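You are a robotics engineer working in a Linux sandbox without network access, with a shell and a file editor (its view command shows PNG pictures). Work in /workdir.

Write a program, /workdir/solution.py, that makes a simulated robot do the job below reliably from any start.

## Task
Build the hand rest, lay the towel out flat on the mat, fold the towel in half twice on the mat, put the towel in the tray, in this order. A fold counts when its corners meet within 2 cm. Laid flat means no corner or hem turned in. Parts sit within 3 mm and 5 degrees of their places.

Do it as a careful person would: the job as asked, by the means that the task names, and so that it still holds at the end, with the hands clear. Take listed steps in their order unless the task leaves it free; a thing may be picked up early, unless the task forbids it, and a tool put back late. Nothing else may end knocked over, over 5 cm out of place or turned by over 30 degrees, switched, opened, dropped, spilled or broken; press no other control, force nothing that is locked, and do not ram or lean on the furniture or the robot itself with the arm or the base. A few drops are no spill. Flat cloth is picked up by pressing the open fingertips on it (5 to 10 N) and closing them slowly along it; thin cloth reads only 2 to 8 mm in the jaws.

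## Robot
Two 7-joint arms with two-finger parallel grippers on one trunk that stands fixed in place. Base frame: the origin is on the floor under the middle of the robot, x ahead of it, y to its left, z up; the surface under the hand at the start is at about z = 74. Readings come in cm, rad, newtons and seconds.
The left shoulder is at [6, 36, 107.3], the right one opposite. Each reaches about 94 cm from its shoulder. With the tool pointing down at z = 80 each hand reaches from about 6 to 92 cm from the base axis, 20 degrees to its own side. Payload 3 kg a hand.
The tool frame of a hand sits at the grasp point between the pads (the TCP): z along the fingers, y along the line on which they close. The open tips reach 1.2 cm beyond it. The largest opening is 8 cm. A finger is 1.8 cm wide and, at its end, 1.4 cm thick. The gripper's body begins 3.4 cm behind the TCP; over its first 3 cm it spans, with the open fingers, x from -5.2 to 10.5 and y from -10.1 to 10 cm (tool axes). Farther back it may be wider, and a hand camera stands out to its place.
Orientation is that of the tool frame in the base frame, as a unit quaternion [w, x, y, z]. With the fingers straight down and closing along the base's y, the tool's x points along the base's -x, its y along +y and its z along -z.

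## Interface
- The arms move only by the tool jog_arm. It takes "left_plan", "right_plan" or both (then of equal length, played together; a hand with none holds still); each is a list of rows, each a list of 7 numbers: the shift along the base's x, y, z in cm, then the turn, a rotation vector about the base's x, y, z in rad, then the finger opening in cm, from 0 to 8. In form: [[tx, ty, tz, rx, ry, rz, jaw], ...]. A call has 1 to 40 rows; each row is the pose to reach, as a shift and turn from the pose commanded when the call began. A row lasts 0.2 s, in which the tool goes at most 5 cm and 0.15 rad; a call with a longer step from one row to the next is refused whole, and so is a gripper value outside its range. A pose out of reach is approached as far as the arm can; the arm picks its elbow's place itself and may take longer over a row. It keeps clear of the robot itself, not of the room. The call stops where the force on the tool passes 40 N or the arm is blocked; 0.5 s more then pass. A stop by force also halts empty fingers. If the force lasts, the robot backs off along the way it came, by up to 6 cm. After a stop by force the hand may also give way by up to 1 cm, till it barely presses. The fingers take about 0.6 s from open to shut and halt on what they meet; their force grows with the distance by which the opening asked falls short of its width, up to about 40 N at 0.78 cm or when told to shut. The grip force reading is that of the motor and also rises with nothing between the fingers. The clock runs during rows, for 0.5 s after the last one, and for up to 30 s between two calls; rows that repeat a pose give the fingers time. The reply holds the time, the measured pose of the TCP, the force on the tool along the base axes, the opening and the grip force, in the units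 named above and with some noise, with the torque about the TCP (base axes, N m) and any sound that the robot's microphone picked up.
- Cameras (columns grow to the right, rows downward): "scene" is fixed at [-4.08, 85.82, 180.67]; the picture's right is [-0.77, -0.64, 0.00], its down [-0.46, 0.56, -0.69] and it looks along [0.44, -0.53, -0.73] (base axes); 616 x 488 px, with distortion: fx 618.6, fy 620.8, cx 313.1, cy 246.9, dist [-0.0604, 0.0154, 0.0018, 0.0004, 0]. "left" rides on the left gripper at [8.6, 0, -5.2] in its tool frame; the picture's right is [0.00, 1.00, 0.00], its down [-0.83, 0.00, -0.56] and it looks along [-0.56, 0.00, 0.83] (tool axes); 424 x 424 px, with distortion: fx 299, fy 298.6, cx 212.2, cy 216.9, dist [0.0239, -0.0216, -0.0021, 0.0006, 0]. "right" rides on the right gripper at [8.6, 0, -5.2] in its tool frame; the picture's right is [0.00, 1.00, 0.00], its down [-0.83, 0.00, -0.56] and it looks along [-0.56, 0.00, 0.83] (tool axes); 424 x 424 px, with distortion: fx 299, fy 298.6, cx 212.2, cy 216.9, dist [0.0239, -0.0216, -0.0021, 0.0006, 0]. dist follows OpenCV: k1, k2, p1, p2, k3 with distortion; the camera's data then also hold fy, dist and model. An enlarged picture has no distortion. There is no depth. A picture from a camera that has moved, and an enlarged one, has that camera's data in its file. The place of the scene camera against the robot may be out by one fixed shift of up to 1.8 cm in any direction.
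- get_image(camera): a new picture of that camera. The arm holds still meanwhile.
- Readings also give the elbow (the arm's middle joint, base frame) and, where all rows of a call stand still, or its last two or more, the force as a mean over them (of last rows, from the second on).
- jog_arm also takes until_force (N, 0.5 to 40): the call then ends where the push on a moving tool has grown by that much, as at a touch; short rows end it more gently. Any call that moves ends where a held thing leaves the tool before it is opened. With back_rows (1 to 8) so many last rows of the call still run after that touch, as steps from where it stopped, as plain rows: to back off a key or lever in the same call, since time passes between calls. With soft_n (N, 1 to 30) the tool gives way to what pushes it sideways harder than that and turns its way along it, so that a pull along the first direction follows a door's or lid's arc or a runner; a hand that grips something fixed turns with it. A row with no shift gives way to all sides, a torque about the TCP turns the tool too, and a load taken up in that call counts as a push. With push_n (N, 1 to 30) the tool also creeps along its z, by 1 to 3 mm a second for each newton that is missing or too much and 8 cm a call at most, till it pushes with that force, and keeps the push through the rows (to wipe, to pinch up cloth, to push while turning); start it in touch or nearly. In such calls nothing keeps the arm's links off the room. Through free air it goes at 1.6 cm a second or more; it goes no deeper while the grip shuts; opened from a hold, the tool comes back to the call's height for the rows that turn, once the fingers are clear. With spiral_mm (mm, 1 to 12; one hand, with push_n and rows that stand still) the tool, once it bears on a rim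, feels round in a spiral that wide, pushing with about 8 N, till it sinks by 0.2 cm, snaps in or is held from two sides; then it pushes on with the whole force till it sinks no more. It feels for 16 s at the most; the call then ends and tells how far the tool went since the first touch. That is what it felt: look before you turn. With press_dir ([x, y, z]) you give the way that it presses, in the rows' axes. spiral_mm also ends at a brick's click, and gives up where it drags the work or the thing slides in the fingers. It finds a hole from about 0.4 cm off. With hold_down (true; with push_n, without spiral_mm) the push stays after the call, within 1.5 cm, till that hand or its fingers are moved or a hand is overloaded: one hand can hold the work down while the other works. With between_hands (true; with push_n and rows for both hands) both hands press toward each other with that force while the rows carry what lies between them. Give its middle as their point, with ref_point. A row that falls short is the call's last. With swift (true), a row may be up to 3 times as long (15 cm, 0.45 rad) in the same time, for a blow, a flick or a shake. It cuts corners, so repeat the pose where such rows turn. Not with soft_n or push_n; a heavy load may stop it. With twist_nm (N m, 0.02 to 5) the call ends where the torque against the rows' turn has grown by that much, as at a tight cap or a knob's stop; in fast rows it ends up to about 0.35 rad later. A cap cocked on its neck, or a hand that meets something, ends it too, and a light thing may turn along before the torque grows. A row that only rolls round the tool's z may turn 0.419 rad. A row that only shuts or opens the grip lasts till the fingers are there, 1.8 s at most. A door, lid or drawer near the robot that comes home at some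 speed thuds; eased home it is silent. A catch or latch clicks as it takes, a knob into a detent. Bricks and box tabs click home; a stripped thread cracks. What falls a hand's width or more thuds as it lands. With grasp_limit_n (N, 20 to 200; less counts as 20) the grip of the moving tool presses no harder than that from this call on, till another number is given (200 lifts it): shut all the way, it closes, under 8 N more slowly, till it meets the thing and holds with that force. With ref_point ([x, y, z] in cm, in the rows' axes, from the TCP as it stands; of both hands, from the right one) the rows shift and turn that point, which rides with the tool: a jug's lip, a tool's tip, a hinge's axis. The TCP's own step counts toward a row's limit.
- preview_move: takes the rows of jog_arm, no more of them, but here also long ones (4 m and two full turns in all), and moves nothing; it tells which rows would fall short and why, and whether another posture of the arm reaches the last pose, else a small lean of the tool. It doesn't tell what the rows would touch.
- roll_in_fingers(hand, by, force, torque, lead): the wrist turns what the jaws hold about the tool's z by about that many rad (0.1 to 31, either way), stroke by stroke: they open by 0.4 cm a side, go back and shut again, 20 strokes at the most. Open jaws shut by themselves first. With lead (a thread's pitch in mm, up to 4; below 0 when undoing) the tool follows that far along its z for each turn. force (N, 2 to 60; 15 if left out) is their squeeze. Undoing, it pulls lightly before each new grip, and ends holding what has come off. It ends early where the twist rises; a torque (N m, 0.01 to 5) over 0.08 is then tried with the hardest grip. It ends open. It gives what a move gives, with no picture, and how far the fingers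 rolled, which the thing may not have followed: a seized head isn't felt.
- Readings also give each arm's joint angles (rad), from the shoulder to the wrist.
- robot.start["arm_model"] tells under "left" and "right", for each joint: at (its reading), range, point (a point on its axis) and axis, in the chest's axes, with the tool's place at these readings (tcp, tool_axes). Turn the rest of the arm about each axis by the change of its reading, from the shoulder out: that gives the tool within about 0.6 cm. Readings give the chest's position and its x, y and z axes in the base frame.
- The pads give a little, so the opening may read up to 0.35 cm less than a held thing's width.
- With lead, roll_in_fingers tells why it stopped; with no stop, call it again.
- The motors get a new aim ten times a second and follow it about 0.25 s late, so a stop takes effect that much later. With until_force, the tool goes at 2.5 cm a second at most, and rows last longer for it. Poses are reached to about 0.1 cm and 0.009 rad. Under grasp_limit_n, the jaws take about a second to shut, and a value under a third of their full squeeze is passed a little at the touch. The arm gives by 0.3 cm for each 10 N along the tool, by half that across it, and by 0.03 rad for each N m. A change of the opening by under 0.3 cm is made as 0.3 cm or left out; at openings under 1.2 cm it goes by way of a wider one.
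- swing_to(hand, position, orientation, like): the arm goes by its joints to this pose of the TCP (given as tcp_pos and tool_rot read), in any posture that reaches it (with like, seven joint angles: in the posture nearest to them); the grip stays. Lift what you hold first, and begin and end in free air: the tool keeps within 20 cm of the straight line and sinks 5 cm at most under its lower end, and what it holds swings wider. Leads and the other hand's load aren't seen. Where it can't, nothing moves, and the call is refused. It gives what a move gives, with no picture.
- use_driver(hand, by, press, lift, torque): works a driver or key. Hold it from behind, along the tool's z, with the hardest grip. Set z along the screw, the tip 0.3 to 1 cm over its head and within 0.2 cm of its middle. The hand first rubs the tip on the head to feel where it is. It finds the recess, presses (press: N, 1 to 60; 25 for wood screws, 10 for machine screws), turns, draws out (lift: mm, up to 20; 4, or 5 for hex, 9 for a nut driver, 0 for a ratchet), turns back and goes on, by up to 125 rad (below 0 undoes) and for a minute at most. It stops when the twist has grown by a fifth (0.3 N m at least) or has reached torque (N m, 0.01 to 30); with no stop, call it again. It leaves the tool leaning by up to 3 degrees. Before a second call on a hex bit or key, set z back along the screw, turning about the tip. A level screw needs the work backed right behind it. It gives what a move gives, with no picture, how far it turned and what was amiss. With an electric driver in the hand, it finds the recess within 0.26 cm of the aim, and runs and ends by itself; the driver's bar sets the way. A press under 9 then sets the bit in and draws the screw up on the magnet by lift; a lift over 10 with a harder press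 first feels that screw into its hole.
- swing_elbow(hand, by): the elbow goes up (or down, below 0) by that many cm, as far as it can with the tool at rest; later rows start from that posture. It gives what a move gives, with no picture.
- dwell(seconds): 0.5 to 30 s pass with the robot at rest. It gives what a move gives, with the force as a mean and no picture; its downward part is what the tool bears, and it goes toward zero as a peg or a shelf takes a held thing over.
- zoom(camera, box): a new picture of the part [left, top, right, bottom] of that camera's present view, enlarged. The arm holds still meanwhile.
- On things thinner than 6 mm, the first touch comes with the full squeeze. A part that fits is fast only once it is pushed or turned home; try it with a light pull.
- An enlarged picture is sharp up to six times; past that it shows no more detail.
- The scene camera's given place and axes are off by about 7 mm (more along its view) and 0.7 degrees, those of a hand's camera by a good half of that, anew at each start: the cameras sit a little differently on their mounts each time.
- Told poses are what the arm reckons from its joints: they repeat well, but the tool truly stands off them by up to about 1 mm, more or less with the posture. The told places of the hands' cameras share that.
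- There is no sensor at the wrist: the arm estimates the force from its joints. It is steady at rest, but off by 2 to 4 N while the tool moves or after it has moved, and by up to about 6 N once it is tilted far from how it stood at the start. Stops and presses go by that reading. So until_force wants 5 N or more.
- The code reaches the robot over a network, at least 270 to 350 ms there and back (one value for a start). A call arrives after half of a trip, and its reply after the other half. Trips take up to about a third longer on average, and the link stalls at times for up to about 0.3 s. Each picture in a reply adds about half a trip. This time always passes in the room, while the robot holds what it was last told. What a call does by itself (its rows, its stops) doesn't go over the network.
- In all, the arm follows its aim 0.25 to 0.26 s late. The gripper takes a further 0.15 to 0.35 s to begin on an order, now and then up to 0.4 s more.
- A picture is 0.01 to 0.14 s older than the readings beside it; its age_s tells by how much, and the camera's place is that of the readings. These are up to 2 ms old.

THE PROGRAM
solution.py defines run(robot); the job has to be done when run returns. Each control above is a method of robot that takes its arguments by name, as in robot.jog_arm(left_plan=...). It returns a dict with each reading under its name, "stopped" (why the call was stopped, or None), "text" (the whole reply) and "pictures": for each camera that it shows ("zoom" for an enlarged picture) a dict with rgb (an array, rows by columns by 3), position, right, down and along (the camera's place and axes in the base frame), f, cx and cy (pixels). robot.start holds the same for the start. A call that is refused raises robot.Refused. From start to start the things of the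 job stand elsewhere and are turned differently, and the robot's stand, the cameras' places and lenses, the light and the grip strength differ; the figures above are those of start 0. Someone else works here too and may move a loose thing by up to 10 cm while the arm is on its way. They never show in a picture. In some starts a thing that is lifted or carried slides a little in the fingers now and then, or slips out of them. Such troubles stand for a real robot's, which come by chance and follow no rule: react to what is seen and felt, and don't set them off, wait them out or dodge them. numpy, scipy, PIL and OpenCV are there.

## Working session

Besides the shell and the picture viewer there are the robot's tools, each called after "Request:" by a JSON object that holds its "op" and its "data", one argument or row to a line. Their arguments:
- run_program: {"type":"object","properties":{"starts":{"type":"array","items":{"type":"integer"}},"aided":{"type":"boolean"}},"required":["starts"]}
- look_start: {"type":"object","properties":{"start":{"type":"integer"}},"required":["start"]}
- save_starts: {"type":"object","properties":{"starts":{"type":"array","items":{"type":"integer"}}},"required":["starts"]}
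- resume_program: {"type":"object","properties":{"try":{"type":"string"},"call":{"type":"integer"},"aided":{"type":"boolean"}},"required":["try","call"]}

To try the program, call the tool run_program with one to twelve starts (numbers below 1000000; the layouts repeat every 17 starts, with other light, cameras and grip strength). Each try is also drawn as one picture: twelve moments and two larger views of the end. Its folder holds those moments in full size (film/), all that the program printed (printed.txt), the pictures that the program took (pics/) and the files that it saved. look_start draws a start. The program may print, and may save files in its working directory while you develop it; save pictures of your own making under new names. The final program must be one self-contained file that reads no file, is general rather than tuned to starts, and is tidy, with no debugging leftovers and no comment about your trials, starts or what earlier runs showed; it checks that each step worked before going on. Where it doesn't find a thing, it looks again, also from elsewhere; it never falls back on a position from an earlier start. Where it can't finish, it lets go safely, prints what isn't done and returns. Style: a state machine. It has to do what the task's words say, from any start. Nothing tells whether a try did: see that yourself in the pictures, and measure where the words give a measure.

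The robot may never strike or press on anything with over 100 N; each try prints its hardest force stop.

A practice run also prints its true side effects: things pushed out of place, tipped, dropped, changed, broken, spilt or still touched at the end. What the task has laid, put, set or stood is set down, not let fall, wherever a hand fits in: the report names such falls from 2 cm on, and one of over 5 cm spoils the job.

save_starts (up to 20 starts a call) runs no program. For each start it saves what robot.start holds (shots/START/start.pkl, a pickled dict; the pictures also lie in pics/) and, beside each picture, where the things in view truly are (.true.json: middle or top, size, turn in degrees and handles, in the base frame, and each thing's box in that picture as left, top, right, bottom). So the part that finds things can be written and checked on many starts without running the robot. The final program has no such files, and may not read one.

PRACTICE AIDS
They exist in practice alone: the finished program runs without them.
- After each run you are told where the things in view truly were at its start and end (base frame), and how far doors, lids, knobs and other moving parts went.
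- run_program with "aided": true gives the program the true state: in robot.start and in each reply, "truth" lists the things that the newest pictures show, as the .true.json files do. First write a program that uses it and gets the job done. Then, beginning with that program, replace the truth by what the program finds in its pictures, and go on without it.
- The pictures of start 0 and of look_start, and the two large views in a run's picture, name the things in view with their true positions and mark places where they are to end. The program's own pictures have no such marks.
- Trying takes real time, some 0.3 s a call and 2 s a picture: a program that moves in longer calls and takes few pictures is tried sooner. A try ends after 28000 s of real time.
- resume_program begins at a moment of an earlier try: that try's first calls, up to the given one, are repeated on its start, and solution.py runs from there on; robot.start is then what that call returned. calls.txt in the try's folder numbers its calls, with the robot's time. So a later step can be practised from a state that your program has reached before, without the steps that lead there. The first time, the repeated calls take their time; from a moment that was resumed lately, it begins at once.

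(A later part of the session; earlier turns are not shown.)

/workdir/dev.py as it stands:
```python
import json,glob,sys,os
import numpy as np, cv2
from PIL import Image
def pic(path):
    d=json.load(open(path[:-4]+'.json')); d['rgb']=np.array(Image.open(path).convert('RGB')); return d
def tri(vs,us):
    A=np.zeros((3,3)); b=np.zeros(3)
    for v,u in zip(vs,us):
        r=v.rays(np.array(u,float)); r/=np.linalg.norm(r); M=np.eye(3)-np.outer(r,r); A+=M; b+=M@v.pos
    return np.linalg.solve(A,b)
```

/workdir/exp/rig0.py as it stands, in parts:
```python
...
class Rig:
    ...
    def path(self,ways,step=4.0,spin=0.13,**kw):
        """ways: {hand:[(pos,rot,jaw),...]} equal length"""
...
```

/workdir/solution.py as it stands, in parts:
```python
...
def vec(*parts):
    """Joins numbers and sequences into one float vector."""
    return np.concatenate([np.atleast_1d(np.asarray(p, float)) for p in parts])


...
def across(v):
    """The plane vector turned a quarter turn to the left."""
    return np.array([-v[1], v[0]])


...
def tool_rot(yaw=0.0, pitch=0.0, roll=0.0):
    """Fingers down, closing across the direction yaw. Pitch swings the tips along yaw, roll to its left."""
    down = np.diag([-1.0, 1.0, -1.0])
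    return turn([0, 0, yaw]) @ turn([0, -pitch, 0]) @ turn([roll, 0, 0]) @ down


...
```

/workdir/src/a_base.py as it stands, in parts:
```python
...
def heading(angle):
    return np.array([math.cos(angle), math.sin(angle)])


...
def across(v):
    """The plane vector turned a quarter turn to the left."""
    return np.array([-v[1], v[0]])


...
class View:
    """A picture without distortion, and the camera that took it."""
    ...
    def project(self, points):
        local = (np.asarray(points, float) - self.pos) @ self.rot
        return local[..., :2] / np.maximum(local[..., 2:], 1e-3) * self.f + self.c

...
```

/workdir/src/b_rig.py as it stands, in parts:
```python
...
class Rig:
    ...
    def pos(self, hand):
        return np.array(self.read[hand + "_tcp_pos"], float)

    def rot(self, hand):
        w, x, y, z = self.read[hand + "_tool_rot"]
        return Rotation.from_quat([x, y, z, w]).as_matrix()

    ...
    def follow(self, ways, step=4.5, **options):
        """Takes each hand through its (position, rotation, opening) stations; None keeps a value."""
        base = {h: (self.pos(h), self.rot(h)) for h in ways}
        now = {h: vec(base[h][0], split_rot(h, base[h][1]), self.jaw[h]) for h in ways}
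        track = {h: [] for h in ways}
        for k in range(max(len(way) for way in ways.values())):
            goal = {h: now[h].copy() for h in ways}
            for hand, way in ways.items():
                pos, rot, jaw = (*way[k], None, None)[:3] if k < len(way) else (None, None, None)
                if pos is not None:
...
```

View /workdir/tmp/a.png

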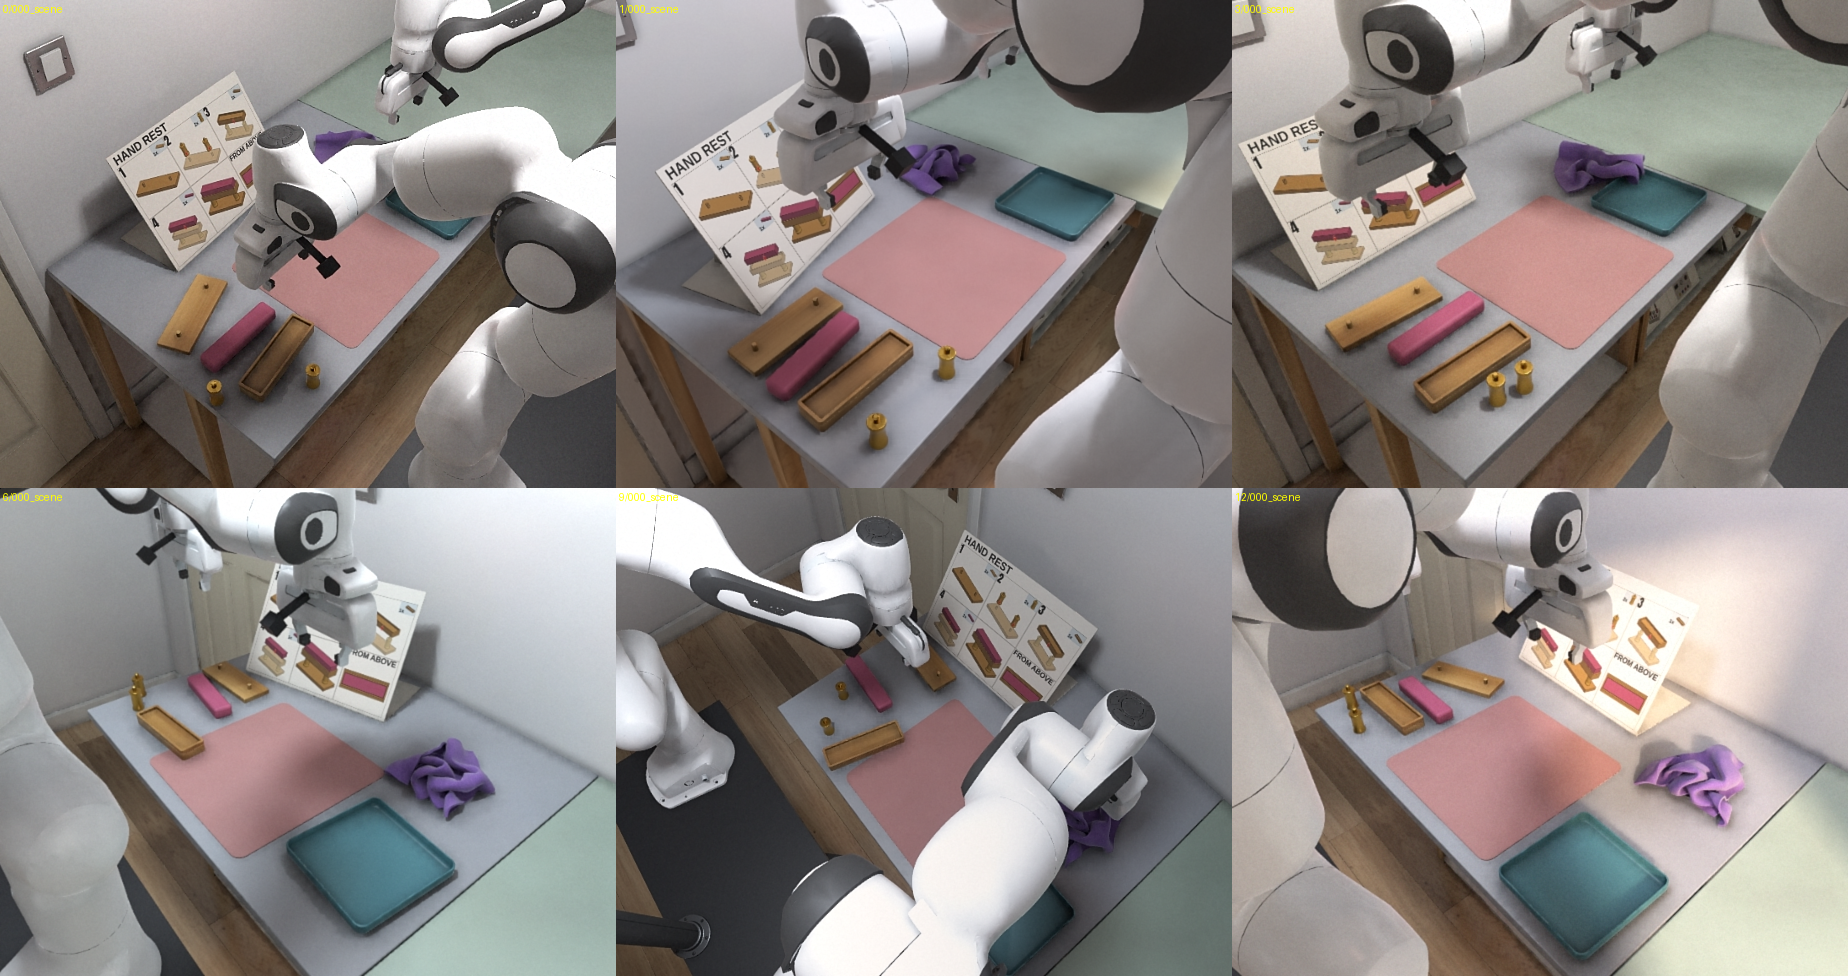

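```bash
cd /workdir; cat >> dev.py <<'EOF'
STARTS=[0,1,2,3,4,5,6,7,8,9,11,12]
def load(s,View,run='018'):
    d=f'/workdir/runs/{run}_start{s}'
    fs=[f for f in sorted(glob.glob(d+'/pics/*.png')) if '/000_' not in f]
    log=json.load(open(d+'/log.json'))
    out=[]
    for f,(tag,h,tr) in zip(fs,log):
        v=View(pic(f)); v.tag=tag; v.hand=h; v.truth=tr; v.file=f; out.append(v)
    T={}
    for v in out:
        names={}
        for t in v.truth:
            n=t['name'].split()[-1]
            if n=='tray' and 'centre' not in t: continue
            names.setdefault(n,[]).append(t)
        for n,l in names.items():
            if len(l)>=len(T.get(n,[])): T[n]=l
    return out,T
def lib(*fs):
    ns={}
    src=''.join(open('/workdir/src/'+f).read() for f in fs)
    open('/workdir/tmp/_lib.py','w').write(src)
    sys.path.insert(0,'/workdir/tmp'); import importlib; m=importlib.import_module('_lib'); return m
EOF
cat > tmp/col.py <<'EOF'
import sys; sys.path.insert(0,'/workdir')
from dev import *
L=lib('a_base.py')
import math
S={}
for s in STARTS:
    vs,T=load(s,L.View)
    m=np.array(T['mat'][0]['top'])
    for v in vs:
        if v.tag not in('over','heap') : continue
        im=cv2.GaussianBlur(v.rgb.astype(np.float32),(0,0),1.0)
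        def samp(name,P):
            u=v.project(P); ok=(u[:,0]>3)&(u[:,0]<420)&(u[:,1]>3)&(u[:,1]<290)
            u=u[ok].round().astype(int)
            if len(u): S.setdefault(name,[]).append((s,v.hand,im[u[:,1],u[:,0]]))
        rng=np.random.default_rng(0)
        def box(t,a,b,z):
            c=np.array(t.get('centre',t.get('top'))); y=math.radians(t.get('yaw',0))
            r=rng.uniform(-1,1,(200,2))*[a,b]
            return np.c_[c[:2]+r[:,:1]*L.heading(y)+r[:,1:]*L.across(L.heading(y)),np.full(200,z)]
        samp('mat',box(T['mat'][0],13,13,74.2))
        samp('tray',box(T['tray'][0],6,6,74.4))
        samp('foot',box(T['foot'][0],9,3,75.4))
        samp('cradle',box(T['cradle'][0],9,2,76.2))
        samp('cushion',box(T['cushion'][0],8,1.5,77))
        for t in T['leg']: samp('leg',box(t,.6,.6,79))
        samp('towel',box(T['towel'][0],3,3,77))
        samp('table',box({'centre':m+[-19.3,0,0]},.3,40,74))
        samp('floor',box({'centre':m+[0,55,0]},20,5,74))
        samp('green',box({'centre':m+[0,-52,0]},10,3,74))
for n,l in S.items():
    A=np.concatenate([x[2] for x in l]); c=np.log((A[:,[0,2]]+4)/(A[:,1:2]+4))
    # relative to table of the same hand
    ref={}
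    for s,h,a in S['table']: ref.setdefault((s,h),[]).append(a)
    ref={k:np.median(np.log((np.concatenate(a)[:,[0,2]]+4)/(np.concatenate(a)[:,1:2]+4)),0) for k,a in ref.items()}
    c2=np.concatenate([np.log((a[:,[0,2]]+4)/(a[:,1:2]+4))-ref[s,h] for s,h,a in l if (s,h) in ref])
    print(f'{n:8s}',np.percentile(A[:,1],[2,50,98]).round(),'u',np.percentile(c[:,0],[2,50,98]).round(2),'v',np.percentile(c[:,1],[2,50,98]).round(2),'| rel u',np.percentile(c2[:,0],[2,50,98]).round(2),'v',np.percentile(c2[:,1],[2,50,98]).round(2))
    S[n]=l
print({k:v.round(2).tolist() for k,v in ref.items()})
W=np.full((900,900,3),255,np.uint8)
cols=dict(mat=(255,130,130),tray=(0,160,160),foot=(150,90,0),cradle=(255,160,0),cushion=(255,0,160),leg=(200,200,0),towel=(120,0,255),table=(100,100,100),floor=(0,0,0),green=(0,255,0))
for n,l in S.items():
    for s,h,a in l:
        c=np.log((a[:,[0,2]]+4)/(a[:,1:2]+4))-ref[s,h]
        for u,v in c: cv2.circle(W,(int(400+u*350),int(300-v*350)),1,cols[n],-1)
for k in np.arange(-2,2,0.2):
    cv2.line(W,(int(400+k*350),0),(int(400+k*350),900),(200,200,200)); cv2.line(W,(0,int(300-k*350)),(900,int(300-k*350)),(200,200,200))
Image.fromarray(W).save('tmp/a.png')
EOF
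python3 tmp/col.py
```

```text
mat      [125. 144. 185.] u [0.22 0.26 0.32] v [-0.06  0.01  0.05] | rel u [0.26 0.28 0.31] v [-0.05 -0.04 -0.03]
tray     [ 93. 145. 176.] u [-0.35 -0.29 -0.21] v [0.02 0.07 0.11] | rel u [-0.33 -0.28 -0.21] v [0.01 0.02 0.04]
table    [ 72. 172. 226.] u [-0.3  -0.02  0.21] v [-0.48  0.05  0.1 ] | rel u [-0.29  0.    0.24] v [-0.53  0.    0.02]
green    [109. 137. 203.] u [-0.1  -0.06  0.02] v [-0.13 -0.09 -0.04] | rel u [-0.08 -0.04  0.04] v [-0.21 -0.12 -0.09]
cradle   [ 69. 135. 186.] u [0.12 0.19 0.32] v [-0.5  -0.26 -0.13] | rel u [0.17 0.22 0.33] v [-0.51 -0.3  -0.19]
cushion  [ 57.  97. 130.] u [0.48 0.56 0.67] v [0.17 0.25 0.31] | rel u [0.53 0.59 0.68] v [0.17 0.2  0.23]
leg      [ 51. 105. 247.] u [0.   0.25 0.47] v [-1.58 -0.79 -0.05] | rel u [0.03 0.29 0.49] v [-1.63 -0.84 -0.09]
floor    [ 50.  79. 131.] u [0.11 0.18 0.26] v [-0.32 -0.21 -0.14] | rel u [0.16 0.21 0.28] v [-0.34 -0.26 -0.21]
foot     [109. 145. 192.] u [0.16 0.2  0.28] v [-0.49 -0.36 -0.3 ] | rel u [0.2  0.24 0.29] v [-0.47 -0.42 -0.36]
towel    [47. 84. 97.] u [0.16 0.26 0.31] v [0.34 0.49 0.56] | rel u [0.17 0.26 0.29] v [0.33 0.46 0.52]
{(0, 'right'): [-0.009999999776482582, 0.05000000074505806], (0, 'left'): [0.009999999776482582, 0.019999999552965164], (1, 'right'): [0.05999999865889549, 0.009999999776482582], (1, 'left'): [-0.019999999552965164, 0.05999999865889549], (2, 'right'): [-0.029999999329447746, 0.019999999552965164], (2, 'left'): [-0.03999999910593033, 0.03999999910593033], (3, 'right'): [-0.0, 0.009999999776482582], (3, 'left'): [-0.019999999552965164, -0.019999999552965164], (4, 'right'): [0.009999999776482582, 0.05000000074505806], (4, 'left'): [-0.009999999776482582, 0.07000000029802322], (5, 'right'): [-0.029999999329447746, 0.03999999910593033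], (5, 'left'): [-0.05999999865889549, 0.05000000074505806], (6, 'right'): [-0.019999999552965164, 0.05999999865889549], (6, 'left'): [-0.029999999329447746, 0.05000000074505806], (7, 'right'): [-0.009999999776482582, 0.03999999910593033], (7, 'left'): [-0.009999999776482582, 0.029999999329447746], (8, 'right'): [0.009999999776482582, 0.05000000074505806], (8, 'left'): [-0.05000000074505806, 0.07000000029802322], (9, 'right'): [-0.029999999329447746, 0.07000000029802322], (9, 'left'): [-0.009999999776482582, 0.05999999865889549], (11, 'right'): [0.019999999552965164, 0.03999999910593033], (11, 'left'): [-0.029999999329447746, 0.07000000029802322], (12, 'right'): [-0.05000000074505806, 0.07999999821186066], (12, 'left'): [-0.07000000029802322, 0.09000000357627869]}
```

View /workdir/tmp/a.png

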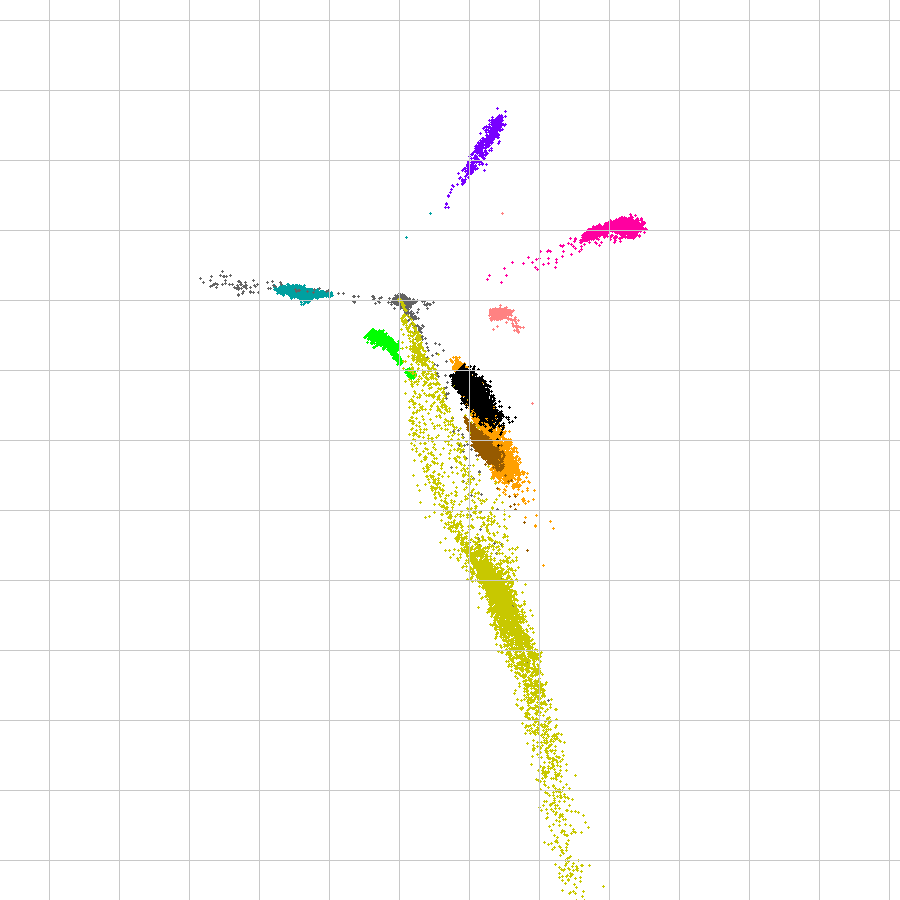

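```bash
cd /workdir
ls runs | tr '\n' ' '; ls runs/016*/pics runs/017*/pics runs/015*/pics 2>/dev/null | grep png | tr '\n' ' '
cat > tmp/legs.py <<'EOF'
import sys; sys.path.insert(0,'/workdir')
from dev import *
L=lib('a_base.py')
tiles=[]
for s in STARTS:
    vs,T=load(s,L.View)
    for v in vs:
        for t in T['leg']:
            c=np.array(t['centre']); u=v.project(c); d=np.linalg.norm(v.pos-c)
            if 40<u[0]<384 and 40<u[1]<384 and d<34:
                ang=np.degrees(np.arccos((v.pos-c)[2]/d))
                r=int(4.5*300/d); x,y=u.round().astype(int)
                im=cv2.getRectSubPix(v.rgb,(2*r,2*r),(float(x),float(y)))
                tiles.append((ang,cv2.resize(im,(200,200),interpolation=cv2.INTER_CUBIC)))
tiles.sort(key=lambda t:-t[0]); print(len(tiles))
sel=tiles[:18]+tiles[-18:]
Image.fromarray(np.vstack([np.hstack([t[1] for t in sel[i:i+9]]) for i in range(0,36,9)])).save('tmp/a.png')
EOF
python3 tmp/legs.py
```

```text
002_start10 003_start10 004_start10 005_start10 006_start10 007_start10 008_start10 009_start10 010_start10 011_start10 012_start10 013_start10 014_start10 015_start10 016_start10 017_start10 018_start0 018_start1 018_start11 018_start12 018_start2 018_start3 018_start4 018_start5 018_start6 018_start7 018_start8 018_start9 148_right.png 149_right.png 156_left.png 157_zoom.png 159_left.png 160_zoom.png 161_scene.png 162_zoom.png 164_left.png 165_zoom.png 169_right.png 170_left.png 171_zoom.png 172_scene.png 173_zoom.png 000_left.png 000_right.png 000_scene.png 012_left.png 013_zoom.png 014_zoom.png 016_left.png 017_zoom.png 019_zoom.png 026_right.png 027_zoom.png 035_left.png 038_right.png 039_zoom.png 040_right.png 045_left.png 013_left.png 024_left.png 035_left.png 040_left.png 047_left.png 053_left.png 059_left.png 062_left.png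 063_zoom.png 64
```

View /workdir/tmp/a.png

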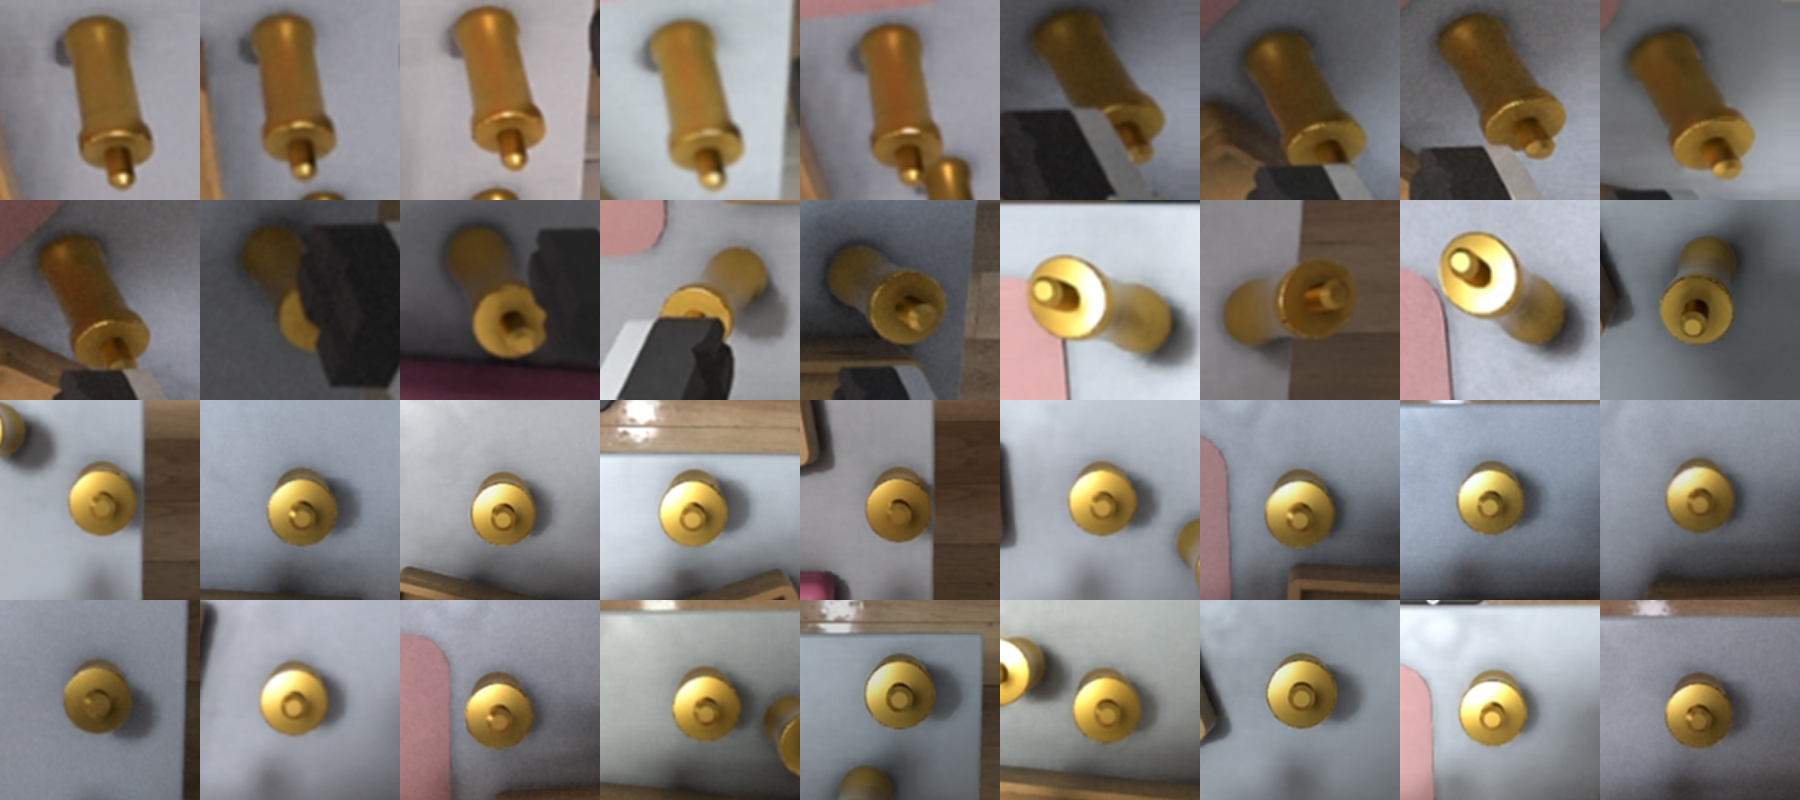

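```bash
cd /workdir; cat > src/a_base.py <<'EOF'
import copy
import math
from dataclasses import dataclass

import cv2
import numpy as np
from scipy import ndimage, optimize
from scipy.spatial.transform import Rotation

HANDS = ("left", "right")
SIDE = {"left": 1.0, "right": -1.0}
OTHER = {"left": "right", "right": "left"}
UP = np.array([0.0, 0.0, 1.0])
TABLE = 74.0

# The hand, in tool axes; lengths are in cm throughout.
TIP = 1.2
CAMERA_AT = np.array([8.6, 0.0, -5.2])
CAMERA_TILT = 0.597
CAMERA_AXES = np.array([[0.0, 1.0, 0.0], [-0.827, 0.0, -0.562], [-0.562, 0.0, 0.827]]).T

# Colours as log(red / green) and log(blue / green), with the table top as grey.
COLOURS = {"grey": (0.0, 0.0), "salmon": (0.28, -0.04), "teal": (-0.28, 0.02), "pink": (0.58, 0.2),
           "purple": (0.22, 0.4), "wood": (0.22, -0.33), "brass": (0.3, -0.8)}
USUAL_CAST = (-0.01, 0.045)


# ---------------------------------------------------------------- geometry

def vec(*parts):
    """Joins numbers and sequences into one float vector."""
    return np.concatenate([np.atleast_1d(np.asarray(p, float)) for p in parts])


def unit(v):
    v = np.asarray(v, float)
    return v / np.maximum(np.linalg.norm(v, axis=-1, keepdims=True), 1e-9)


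def dist(a, b):
    return float(np.linalg.norm(np.asarray(a, float) - np.asarray(b, float)))


def heading(angle):
    return np.array([math.cos(angle), math.sin(angle)])


def bearing(v):
    return math.atan2(v[1], v[0])


def across(v):
    """The plane vector turned a quarter turn to the left."""
    return np.array([-v[1], v[0]])


def wrap(angle, period=2 * math.pi):
    return (angle + period / 2) % period - period / 2


def turn(rotvec):
    return Rotation.from_rotvec(rotvec).as_matrix()


def rotvec(matrix):
    return Rotation.from_matrix(matrix).as_rotvec()


def tool_rot(yaw=0.0, pitch=0.0, roll=0.0):
    """Fingers down, closing across the direction yaw. Pitch swings the tips along yaw, roll to its left."""
    down = np.diag([-1.0, 1.0, -1.0])
    return turn([0, 0, yaw]) @ turn([0, -pitch, 0]) @ turn([roll, 0, 0]) @ down


def place(points, pose):
    """Points of a thing in the base frame; its pose is x, y, z and yaw."""
    c, s = heading(pose[3])
    return np.asarray(points, float) @ np.array([[c, s, 0], [-s, c, 0], [0, 0, 1]]) + pose[:3]


def at_height(xy, z):
    xy = np.asarray(xy, float)[..., :2]
    return np.concatenate([xy, np.full_like(xy[..., :1], z)], -1)


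def box(xs, ys, zs):
    return np.array([(x, y, z) for x in xs for y in ys for z in zs], float)


# ---------------------------------------------------------------- pictures

class View:
    """A picture without distortion, sorted into colours, and the camera that took it."""

    def __init__(self, picture, cast=USUAL_CAST):
        rgb = np.ascontiguousarray(picture["rgb"])
        self.pos = np.array(picture["position"], float)
        axes = np.array([picture["right"], picture["down"], picture["along"]], float).T
        self.rot = Rotation.from_matrix(axes).as_matrix()
        self.f = np.array([picture["f"], picture.get("fy", picture["f"])], float)
        self.c = np.array([picture["cx"], picture["cy"]], float)
        self.clear = np.ones(rgb.shape[:2], np.float32)
        if picture.get("dist") is not None:
            k = np.array([[self.f[0], 0, self.c[0]], [0, self.f[1], self.c[1]], [0, 0, 1]])
            maps = cv2.initUndistortRectifyMap(k, np.array(picture["dist"], float), None, k,
                                               rgb.shape[1::-1], cv2.CV_32FC1)
            rgb = cv2.remap(rgb, *maps, cv2.INTER_CUBIC, borderMode=cv2.BORDER_REPLICATE)
            self.clear = cv2.remap(self.clear, *maps, cv2.INTER_NEAREST)
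        self.rgb = rgb
        self.light = np.log(cv2.GaussianBlur(rgb.astype(np.float32), (0, 0), 0.8) + 4)
        self.sort(cast)

    def sort(self, cast):
        self.chroma = self.light[..., [0, 2]] - self.light[..., 1:2] - np.float32(cast)
        centres = np.array(list(COLOURS.values()), np.float32)
        self.labels = np.argmax(self.chroma @ centres.T - (centres ** 2).sum(1) / 2, -1)

    def mask(self, *colours):
        return np.isin(self.labels, [list(COLOURS).index(c) for c in colours]).astype(np.float32)

    def hide_fingers(self, opening):
        for side in (-1, 1):
            finger = np.vstack([box((-1.1, 1.1), (-0.2, 1.6), (TIP + 0.2,)), box((-1.4, 1.4), (-0.2, 2.4), (-1.5,)),
                                box((-1.6, 1.6), (0.0, 3.2), (-4.5,))])
            finger[:, 1] = side * (finger[:, 1] + opening / 2)
            self.hide(self.pos + (finger - CAMERA_AT) @ CAMERA_AXES @ self.rot.T)

    def hide(self, solid):
        """Marks what a convex solid covers as not seen."""
        cv2.fillConvexPoly(self.clear, cv2.convexHull(np.int32(np.round(self.project(solid)))), 0)

    def remounted(self, error):
        """The same picture, its camera shifted and turned by an error given in the camera's axes."""
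        view = copy.copy(self)
        view.pos, view.rot = self.pos + self.rot @ error[:3], self.rot @ turn(error[3:])
        return view

    def depth(self, points):
        return np.maximum((np.asarray(points, float) - self.pos) @ self.rot[:, 2], 0.5)

    def project(self, points):
        local = (np.asarray(points, float) - self.pos) @ self.rot
        return local[..., :2] / np.maximum(local[..., 2:], 0.5) * self.f + self.c

    def rays(self, pixels):
        flat = (np.asarray(pixels, float) - self.c) / self.f
        return np.concatenate([flat, np.ones_like(flat[..., :1])], -1) @ self.rot.T

    def on_plane(self, pixels, z):
        rays = self.rays(pixels)
        return self.pos + rays * (z - self.pos[2]) / np.minimum(rays[..., 2:], -1e-3)

    def pick(self, image, pixels):
        """The image's values at the pixels; NaN where the camera sees nothing."""
        where = np.moveaxis(pixels[..., ::-1], -1, 0)
        seen = ndimage.map_coordinates(self.clear, where, order=0) > 0
        return np.where(seen, ndimage.map_coordinates(image, where, order=1), np.nan)

    def sample(self, points, *colours):
        return self.pick(self.mask(*colours), self.project(points))


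EOF
cat > src/c_things.py <<'EOF'
# ---------------------------------------------------------------- finding rigid things

def ring(length, width, radius, z):
    """The outline of a rectangle with round corners."""
    angles = np.linspace(0, math.pi / 2, 7)
    corner = np.c_[length / 2 - radius + radius * np.cos(angles), width / 2 - radius + radius * np.sin(angles)]
    return at_height(np.vstack([corner * s for s in ((1, 1), (-1, 1), (-1, -1), (1, -1))]), z)


def slab(length, width, radius, low, high):
    return np.vstack([ring(length, width, radius, low), ring(length, width, radius, high)])


def turned(*profile):
    """The convex pieces of a round thing, from its (height, radius) profile."""
    rings = [ring(2 * r, 2 * r, r, z) for z, r in profile]
    return [np.vstack(pair) for pair in zip(rings, rings[1:])]


@dataclass(eq=False)
class Kind:
    name: str
    colours: tuple
    length: float
    width: float
    height: float
    solids: list


MAT = Kind("mat", ("salmon",), 36.0, 35.0, 0.2, [slab(36.0, 35.0, 2.0, 0.1, 0.2)])
TRAY = Kind("tray", ("teal",), 20.5, 20.5, 2.2, [np.vstack([ring(19.9, 19.9, 1.5, 0), ring(20.5, 20.5, 1.8, 2.2)])])
FOOT = Kind("foot", ("wood", "brass"), 20.0, 7.5, 1.4, [slab(20.0, 7.5, 0.2, 0, 1.4)])
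CRADLE = Kind("cradle", ("wood", "brass"), 20.0, 5.6, 2.6, [slab(20.0, 5.6, 0.3, 0, 2.6)])
CUSHION = Kind("cushion", ("pink",), 18.6, 4.4, 3.0,
               [np.vstack([slab(18.6, 4.4, 0.6, 0.3, 2.5), slab(17.8, 3.6, 0.3, 0, 3.0)])])
LEG = Kind("leg", ("brass",), 2.6, 2.6, 5.0,
           turned((0, 1.3), (0.9, 1.1), (4.0, 1.1), (4.5, 1.3), (5.0, 1.3)) + turned((5.0, 0.45), (6.2, 0.4)))
PEG_SPAN = 13.6
CRADLE_FLOOR = 1.8
MAT_TOP = TABLE + MAT.height


def silhouette(view, kind, pose):
    """Points of the thing that make its outline in the picture, and the outward directions there."""
    pixels = [view.project(place(solid, pose)).astype(np.float32) for solid in kind.solids]
    hulls = [cv2.convexHull(p, returnPoints=False)[:, 0] for p in pixels]
    points, normals = [], []
    for k, (solid, hull) in enumerate(zip(kind.solids, hulls)):
        corners = solid[np.append(hull, hull[0])]
        run = np.append(0, np.cumsum(np.linalg.norm(np.diff(corners, axis=0), axis=1)))
        along = np.arange(0.1, run[-1], max(0.25, run[-1] / 200))
        own = np.stack([np.interp(along, run, c) for c in corners.T], -1)
        side = np.diff(view.project(place(corners, pose)), axis=0)[np.searchsorted(run, along) - 1]
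        out = unit(np.c_[side[:, 1], -side[:, 0]])
        outside = view.project(place(own, pose)) + out
        keep = np.ones(len(own), bool)
        for other in set(range(len(hulls))) - {k}:
            keep &= [cv2.pointPolygonTest(pixels[other][hulls[other]], tuple(p), False) < 0 for p in outside]
        points.append(own[keep])
        normals.append(out[keep])
    return np.vstack(points), np.vstack(normals)


class Edges:
    """Where the thing's colour really ends in one picture, within reach of the outline of a guessed pose."""

    def __init__(self, view, kind, pose, reach):
        points, normals = silhouette(view, kind, pose)
        scale = view.f[0] / view.depth(place(points, pose))
        pixels = view.project(place(points, pose))
        steps = np.arange(-reach - 0.3, reach + 0.31, 0.05)
        lines = pixels[:, None] + normals[:, None] * (steps * scale[:, None])[..., None]
        profile = view.pick(cv2.GaussianBlur(view.mask(*kind.colours), (0, 0), 0.7), lines)
        seen = ~np.isnan(profile).any(1)
        sums = np.cumsum(np.nan_to_num(profile), 1)
        fall = (2 * sums[:, 5:-7] - sums[:, :-12] - (sums[:, 11:-1] - sums[:, 6:-6] + sums[:, 5:-7])) / 5
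        best = np.argmax(fall - 0.1 * np.abs(steps[6:-6]) / reach, 1)
        rows = np.arange(len(best))
        found = seen & (fall[rows, best] > 0.5)
        offset = steps[best] + 0.05 * (sums[rows, best + 11] - sums[rows, best] + 0.5)
        self.total, self.seen = len(points), int(seen.sum())
        self.points, self.normals, self.scale = points[found], normals[found], scale[found]
        self.pixels = (pixels + normals * (offset * scale)[:, None])[found]

    def misses(self, view, pose):
        """How far the outline of a pose lies from these edges, in cm."""
        return ((view.project(place(self.points, pose)) - self.pixels) * self.normals).sum(1) / self.scale


def fit(views, kind, pose, reach=1.2, free=(0, 1, 3)):
    """Moves a guessed pose onto the edges seen; returns it, and the share of its outline that they bear out."""
    pose, free = np.array(pose, float), [k for k in free if k != 3 or kind is not LEG]
    for step in (reach, max(reach / 2, 0.4), 0.4, 0.3):
        edges, before = [Edges(view, kind, pose, step) for view in views], pose.copy()

        def misses(values):
            pose[free] = values
            return vec(*(e.misses(view, pose) for e, view in zip(edges, views)), 0.05 * (pose - before))

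        pose[free] = optimize.least_squares(misses, before[free], loss="cauchy", f_scale=step / 4).x
    good = sum((np.abs(e.misses(view, pose)) < 0.22).sum() for e, view in zip(edges, views))
    return pose, good / max(sum(e.seen for e in edges), 0.3 * edges[0].total)


def calibrate(views, mat):
    """The error of a camera's mount and the mat's pose, from pictures of the mat from several sides."""
    values = vec(np.zeros(6), mat[[0, 1, 3]], 1.0)
    for reach in (2.0, 1.0, 0.5, 0.4):
        pose = vec(values[6:8], TABLE, values[8])
        edges = [Edges(view.remounted(values[:6]), MAT, pose, reach) for view in views]

        def misses(v):
            tried = vec(v[6:8], TABLE, v[8])
            return vec(*(e.misses(view.remounted(v[:6]), tried) + (v[9] - 1) / e.scale for e, view in zip(edges, views)),
                       v[:3] * 0.3, v[3:6] * 15, (v[9] - 1) * 0.1)

        result = optimize.least_squares(misses, values, loss="cauchy", f_scale=reach / 5)
        values = result.x
    return values[:6], vec(values[6:8], TABLE, values[8]), float(np.median(np.abs(result.fun)))


class Grid:
    """Cells on a level plane."""

    def __init__(self, low, high, cell):
        self.low, self.cell = np.asarray(low, float), cell
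        self.xy = np.stack(np.meshgrid(*(np.arange(a, b, cell) for a, b in zip(low, high)), indexing="ij"), -1)

    def colour(self, views, z, *colours):
        """1 where all views that see a cell show one of the colours, 0 where not, NaN where none sees it."""
        return np.fmin.reduce([view.sample(at_height(self.xy, z), *colours) for view in views])

    def peaks(self, score, least, apart, count):
        score, found = score.copy(), []
        while len(found) < count and score.max() > least:
            index = np.unravel_index(score.argmax(), score.shape)
            found.append(index)
            score[np.linalg.norm(self.xy - self.xy[index], axis=-1) < apart] = -1
        return found


def search(views, kind, grid, z=TABLE, count=4):
    """Poses at which a flat-topped thing stands out from its surroundings by colour, the clearest first."""
    top = np.nan_to_num(grid.colour(views, z + kind.height, *kind.colours), nan=0.5).astype(np.float32)
    half = int((math.hypot(kind.length, kind.width) / 2 + 2) / grid.cell)
    offsets = np.moveaxis(np.mgrid[-half:half + 1, -half:half + 1], 0, -1) * grid.cell
    yaws, scores = np.arange(0, math.pi, math.pi / 40), []
    for yaw in yaws:
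        beyond = np.maximum(np.abs(offsets @ heading(yaw)) - kind.length / 2,
                            np.abs(offsets @ across(heading(yaw))) - kind.width / 2)
        inside, around = beyond < 0, (beyond >= 0) & (beyond < 1.2)
        kernel = inside / inside.sum() - around / around.sum()
        scores.append(cv2.filter2D(top, -1, kernel, borderType=cv2.BORDER_REPLICATE))
    scores = np.array(scores)
    return [vec(grid.xy[i], z, yaws[scores[(slice(None), *i)].argmax()])
            for i in grid.peaks(scores.max(0), 0.4, max(4.0, kind.width * 0.7), count)]


def find(views, kind, grid, z=TABLE, least=0.45):
    """The pose of a thing of this kind that the pictures bear out best, or None."""
    fits = [fit(views, kind, guess) for guess in search(views, kind, grid, z)]
    pose, support = max(fits, key=lambda f: f[1], default=(None, 0))
    return pose if support > least else None


def find_legs(views, grid):
    """The poses of standing legs: places where every picture shows brass all the way up."""
    shares = []
    for view in views:
        column = np.array([view.sample(at_height(grid.xy, TABLE + z), "brass") for z in (0.3, 1.2, 2.5, 3.8, 4.8)])
        seen = (~np.isnan(column)).sum(0)
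        shares.append(np.where(seen >= 3, np.nansum(column, 0) / np.maximum(seen, 1), np.nan))
    seen = (~np.isnan(shares)).sum(0)
    score = np.where(seen >= 2, np.nansum(np.sqrt(shares), 0) / np.maximum(seen, 1), 0)
    score = ndimage.gaussian_filter(score, 0.5 / grid.cell)
    return [(vec(grid.xy[i], TABLE, 0), score[i]) for i in grid.peaks(score, 0.3, 2.4, 5)]


EOF
python3 - <<'EOF'
import re
p='/workdir/dev.py'; s=open(p).read()
s=s.replace("v=View(pic(f)); v.tag","v=View(pic(f)); v.hide_fingers(8.0); v.tag")
s+='''
def overlay(L,v,items=(),scale=2,labels=False):
    im=v.rgb.copy()
    if labels:
        pal=np.array([(128,128,128),(255,150,150),(0,170,170),(255,0,150),(120,0,255),(170,110,40),(255,230,0)],np.uint8); im=pal[v.labels]
    im=(im*(0.5+0.5*v.clear[...,None])).astype(np.uint8)
    im=cv2.resize(im,None,fx=scale,fy=scale,interpolation=cv2.INTER_CUBIC)
    for kind,pose in items:
        P,n=L.silhouette(v,kind,pose)
        for u in v.project(L.place(P,pose)): cv2.circle(im,tuple(int(round(x)) for x in np.clip((u+.5)*scale-.5,-9999,9999)),1 if scale>1 else 0,(0,255,0),-1)
    return im
def sheet(ims,cols,path='/workdir/tmp/a.png'):
    ims=list(ims)
    while len(ims)%cols: ims.append(np.zeros_like(ims[0]))
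    Image.fromarray(np.vstack([np.hstack(ims[i:i+cols]) for i in range(0,len(ims),cols)])).save(path)
def tpose(t):
    c=t.get('centre',t.get('top')); z=t['foot_top_z'][0] if 'foot_top_z' in t else 74.0
    return np.array([c[0],c[1],z,np.radians(t['yaw'])])
'''
open(p,'w').write(s)
EOF
cat > tmp/cal.py <<'EOF'
import sys,time; sys.path.insert(0,'/workdir')
from dev import *
np.set_printoptions(precision=2,suppress=True,linewidth=200)
L=lib('a_base.py','c_things.py')
for s in STARTS:
    vs,T=load(s,L.View); m=tpose(T['mat'][0]); m[3]=0
    M={}
    for h in L.HANDS:
        cv=[v for v in vs if v.hand==h and v.tag=='cal']; t0=time.time()
        g=L.Grid((20,-45),(85,45),1.0)
        guess=L.search(cv[:1],L.MAT,g)[0]; guess[3]=L.wrap(guess[3],np.pi/2)
        e,mat,r=L.calibrate(cv,guess); M[h]=e
        e2,_,_=L.calibrate([cv[i] for i in (0,1,2,4)],guess)
        print(s,h[0],'err',e[:3],np.degrees(e[3:]),'mat',(mat-m)[[0,1]],round(np.degrees(mat[3]),2),'res',round(r,3),'d',(e2-e)[:3],round(time.time()-t0,1))
    out=''
    for v in vs:
        k={'foot':L.FOOT,'cradle':L.CRADLE,'cushion':L.CUSHION,'leg':L.LEG,'heap':L.TRAY}.get(v.tag)
        if k is None: continue
        v=v.remounted(M[v.hand])
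        t=min((tpose(t) for t in T[k.name]),key=lambda p:L.dist(p[:2],v.pos[:2]+[3,0]))
        p,sup=L.fit([v],k,t+[.4,-.4,0,.03*(k is not L.LEG)])
        out+=f' {k.name[:3]} {(p-t)[:2]} {np.degrees((p-t)[3]):.1f} s{sup:.2f};'
    print('    ',out)
EOF
python3 tmp/cal.py
```

```text
0 l err [ 0.17 -0.35 -0.59] [-0.44 -0.14  0.05] mat [-0.05  0.08] 0.04 res 0.029 d [-0.1   0.05 -0.14] 0.6
0 r err [0.14 0.18 0.51] [-0.29 -0.05 -0.04] mat [-0.06  0.06] -0.01 res 0.026 d [ 0.09  0.05 -0.12] 0.5
      tra [0.06 0.05] 0.2 s1.00; foo [-0.05  0.05] -0.3 s1.00; leg [-0.12  0.05] 0.0 s0.64; leg [-0.03  0.09] 0.0 s0.77; cra [-0.09  0.1 ] -0.2 s1.00; cus [-0.02 -0.05] -0.2 s0.90;
1 l err [ 0.02  0.14 -0.08] [-0.46 -0.19  0.12] mat [-0.02  0.04] 0.18 res 0.027 d [-0.08 -0.02 -0.04] 0.4
1 r err [-0.18  0.39 -0.18] [0.08 0.36 0.2 ] mat [-0.04  0.04] -0.02 res 0.039 d [ 0.05  0.09 -0.11] 0.4
      tra [0.12 0.11] -0.2 s0.84; foo [-0.15 -0.01] 0.3 s0.98; leg [-0.08  0.12] 0.0 s0.63; leg [-0.09  0.05] 0.0 s0.65; cra [-0.06  0.04] 0.2 s1.00; cus [-0.02  0.03] 0.6 s0.95;
2 l err [ 0.23 -0.28  0.24] [-0.06 -0.11 -0.5 ] mat [ 0.1 -0. ] 0.26 res 0.031 d [-0.1   0.04 -0.12] 0.5
2 r err [ 0.07 -0.07  0.37] [ 0.21  0.37 -0.04] mat [0.01 0.03] 0.17 res 0.029 d [ 0.14 -0.06 -0.09] 0.5
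      tra [0.17 0.01] -0.3 s1.00; foo [ 0.04 -0.39] 0.1 s0.84; leg [-0.05 -0.1 ] 0.0 s0.55; leg [-0.03 -0.09] 0.0 s0.54; cra [-0.05  0.14] 0.6 s0.86; cus [ 0.14 -0.44] 0.3 s0.74;
3 l err [-0.29 -0.08 -0.2 ] [-0.02 -0.09 -0.05] mat [ 0.06 -0.03] 0.16 res 0.022 d [-0.06  0.   -0.05] 0.5
3 r err [0.22 0.3  0.34] [ 0.02 -0.04 -0.26] mat [ 0.07 -0.09] -0.12 res 0.021 d [ 0.06 -0.02 -0.04] 0.4
      tra [ 0.06 -0.14] 0.2 s0.85; foo [ 0.04 -0.03] -0.1 s1.00; leg [0.09 0.01] 0.0 s0.74; leg [ 0.02 -0.01] 0.0 s0.69; cra [0.08 0.02] -0.1 s1.00; cus [ 0.15 -0.18] 0.3 s0.83;
4 l err [-0.05 -0.23  0.09] [ 0.04  0.4  -0.3 ] mat [0.16 0.07] 0.04 res 0.026 d [-0.08 -0.04 -0.08] 0.3
4 r err [ 0.17 -0.41  0.02] [-0.22 -0.37  0.28] mat [ 0.11 -0.03] -0.14 res 0.029 d [ 0.16 -0.02 -0.11] 0.5
      tra [ 0.2  -0.03] -0.2 s0.96; foo [0.15 0.14] 0.6 s0.86; leg [0.08 0.04] 0.0 s0.70; leg [0.12 0.04] 0.0 s0.67; cra [ 0.13 -0.09] 0.0 s0.88; cus [ 0.23 -0.09] 0.4 s0.89;
5 l err [0.12 0.51 0.44] [-0.28 -0.25 -0.04] mat [0.16 0.08] 0.07 res 0.028 d [-0.14 -0.01 -0.07] 0.6
5 r err [ 0.18 -0.44  0.23] [-0.14  0.24  0.02] mat [ 0.06 -0.02] 0.08 res 0.027 d [ 0.12 -0.06 -0.06] 0.5
      tra [ 0.13 -0.09] 0.3 s1.00; foo [0.08 0.13] -0.2 s1.00; leg [0.12 0.16] 0.0 s0.73; leg [0.15 0.12] 0.0 s0.73; cra [0.18 0.11] -0.2 s1.00; cus [0.16 0.03] 0.5 s0.93;
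6 l err [ 0.01  0.11 -0.11] [ 0.08 -0.1  -0.14] mat [-0.    0.09] 0.1 res 0.029 d [-0.1  -0.01 -0.08] 0.5
6 r err [-0.15  0.07  0.27] [ 0.07  0.04 -0.2 ] mat [0.07 0.05] 0.06 res 0.03 d [ 0.13  0.02 -0.14] 0.5
      tra [0.15 0.03] -0.0 s1.00; foo [-0.09 -0.02] 0.5 s0.87; leg [-0.13  0.13] 0.0 s0.64; leg [-0.08  0.09] 0.0 s0.79; cra [-0.08  0.07] 0.2 s1.00; cus [ 0.07 -0.17] 0.7 s0.83;
7 l err [-0.04 -0.02 -0.94] [ 0.56 -0.19  0.05] mat [0.05 0.08] 0.02 res 0.028 d [-0.12 -0.08 -0.04] 0.4
7 r err [-0.41 -0.2   0.08] [ 0.32 -0.21 -0.14] mat [ 0.13 -0.04] -0.03 res 0.027 d [ 0.11  0.07 -0.16] 0.4
      tra [ 0.25 -0.06] -0.0 s1.00; foo [0.03 0.01] -0.1 s1.00; leg [0.11 0.07] 0.0 s0.62; leg [0.06 0.1 ] 0.0 s0.79; cra [0.03 0.09] -0.2 s1.00; cus [ 0.03 -0.03] 0.2 s0.93;
8 l err [ 0.03 -0.29  0.24] [0.13 0.23 0.18] mat [-0.04  0.23] 0.16 res 0.025 d [-0.05 -0.11  0.03] 0.4
8 r err [0.31 0.09 0.16] [ 0.08 -0.22  0.31] mat [ 0.11 -0.01] -0.12 res 0.029 d [ 0.09  0.04 -0.12] 0.4
      tra [ 0.18 -0.07] -0.5 s0.93; foo [-0.2   0.09] 0.6 s1.00; leg [-0.08  0.15] 0.0 s0.65; leg [-0.15  0.19] 0.0 s0.69; cra [-0.11  0.09] 0.7 s1.00; cus [-0.13  0.03] 0.4 s0.98;
9 l err [0.19 0.16 0.04] [ 0.01 -0.12  0.21] mat [ 0.01 -0.13] 0.04 res 0.026 d [-0.14 -0.16 -0.  ] 0.4
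9 r err [ 0.18  0.52 -0.4 ] [ 0.38  0.02 -0.07] mat [-0.04 -0.07] -0.11 res 0.028 d [ 0.07  0.01 -0.08] 0.3
      tra [ 0.1  -0.11] -0.2 s1.00; foo [-0.07 -0.16] 0.5 s0.93; leg [-0.04 -0.06] 0.0 s0.71; leg [-0.05 -0.08] 0.0 s0.61; cra [ 0.01 -0.07] 0.2 s1.00; cus [ 0.04 -0.25] 0.3 s0.89;
11 l err [-0.01  0.26 -0.02] [-0.32 -0.06  0.2 ] mat [0.14 0.03] -0.0 res 0.03 d [-0.15 -0.08 -0.13] 0.4
11 r err [-0.18 -0.46 -0.56] [-0.11 -0.42 -0.08] mat [0.07 0.11] 0.18 res 0.035 d [ 0.15  0.07 -0.17] 0.4
      tra [ 0.22 -0.01] 0.5 s1.00; foo [ 0.05 -0.14] 0.3 s1.00; leg [ 0.11 -0.1 ] 0.0 s0.80; leg [ 0.03 -0.04] 0.0 s0.62; cra [0.07 0.03] 0.2 s0.99; cus [ 0.08 -0.12] -0.3 s0.89;
12 l err [ 0.36  0.11 -0.4 ] [ 0.11 -0.05 -0.08] mat [-0.02 -0.08] 0.08 res 0.027 d [-0.12 -0.1  -0.03] 0.4
12 r err [-0.39  0.11  0.  ] [ 0.27 -0.    0.32] mat [-0.04 -0.14] 0.0 res 0.034 d [ 0.03  0.11 -0.1 ] 0.3
      tra [-0.25 -0.1 ] 0.3 s0.85; foo [-0.15 -0.09] 0.2 s0.99; leg [-0.14 -0.06] 0.0 s0.63; leg [ 0.32 -0.03] 0.0 s0.72; cra [-0.09 -0.09] 0.1 s0.99; cus [-0.1  -0.11] 0.2 s0.98;
```

```bash
cd /workdir; cat > tmp/ov.py <<'EOF'
import sys,time; sys.path.insert(0,'/workdir')
from dev import *
L=lib('a_base.py','c_things.py')
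ims=[]
for s,tags in ((2,('foot','cushion')),(12,('leg',))):
    vs,T=load(s,L.View); m=tpose(T['mat'][0]); m[3]=0
    e,mat,r=L.calibrate([v for v in vs if v.hand=='left' and v.tag=='cal'],m)
    for v in vs:
        if v.tag not in tags: continue
        k={'foot':L.FOOT,'cradle':L.CRADLE,'cushion':L.CUSHION,'leg':L.LEG}[v.tag]
        v=v.remounted(e)
        t=min((tpose(t) for t in T[k.name]),key=lambda p:L.dist(p[:2],v.pos[:2]+[3,0]))
        p,sup=L.fit([v],k,t+[.4,-.4,0,.03*(k is not L.LEG)])
        ims.append((overlay(L,v,[(k,p)],1),overlay(L,v,[(k,t)],1,True)))
sheet([a for a,b in ims]+[b for a,b in ims],4)
EOF
python3 tmp/ov.py
```

```text
(no output)
```

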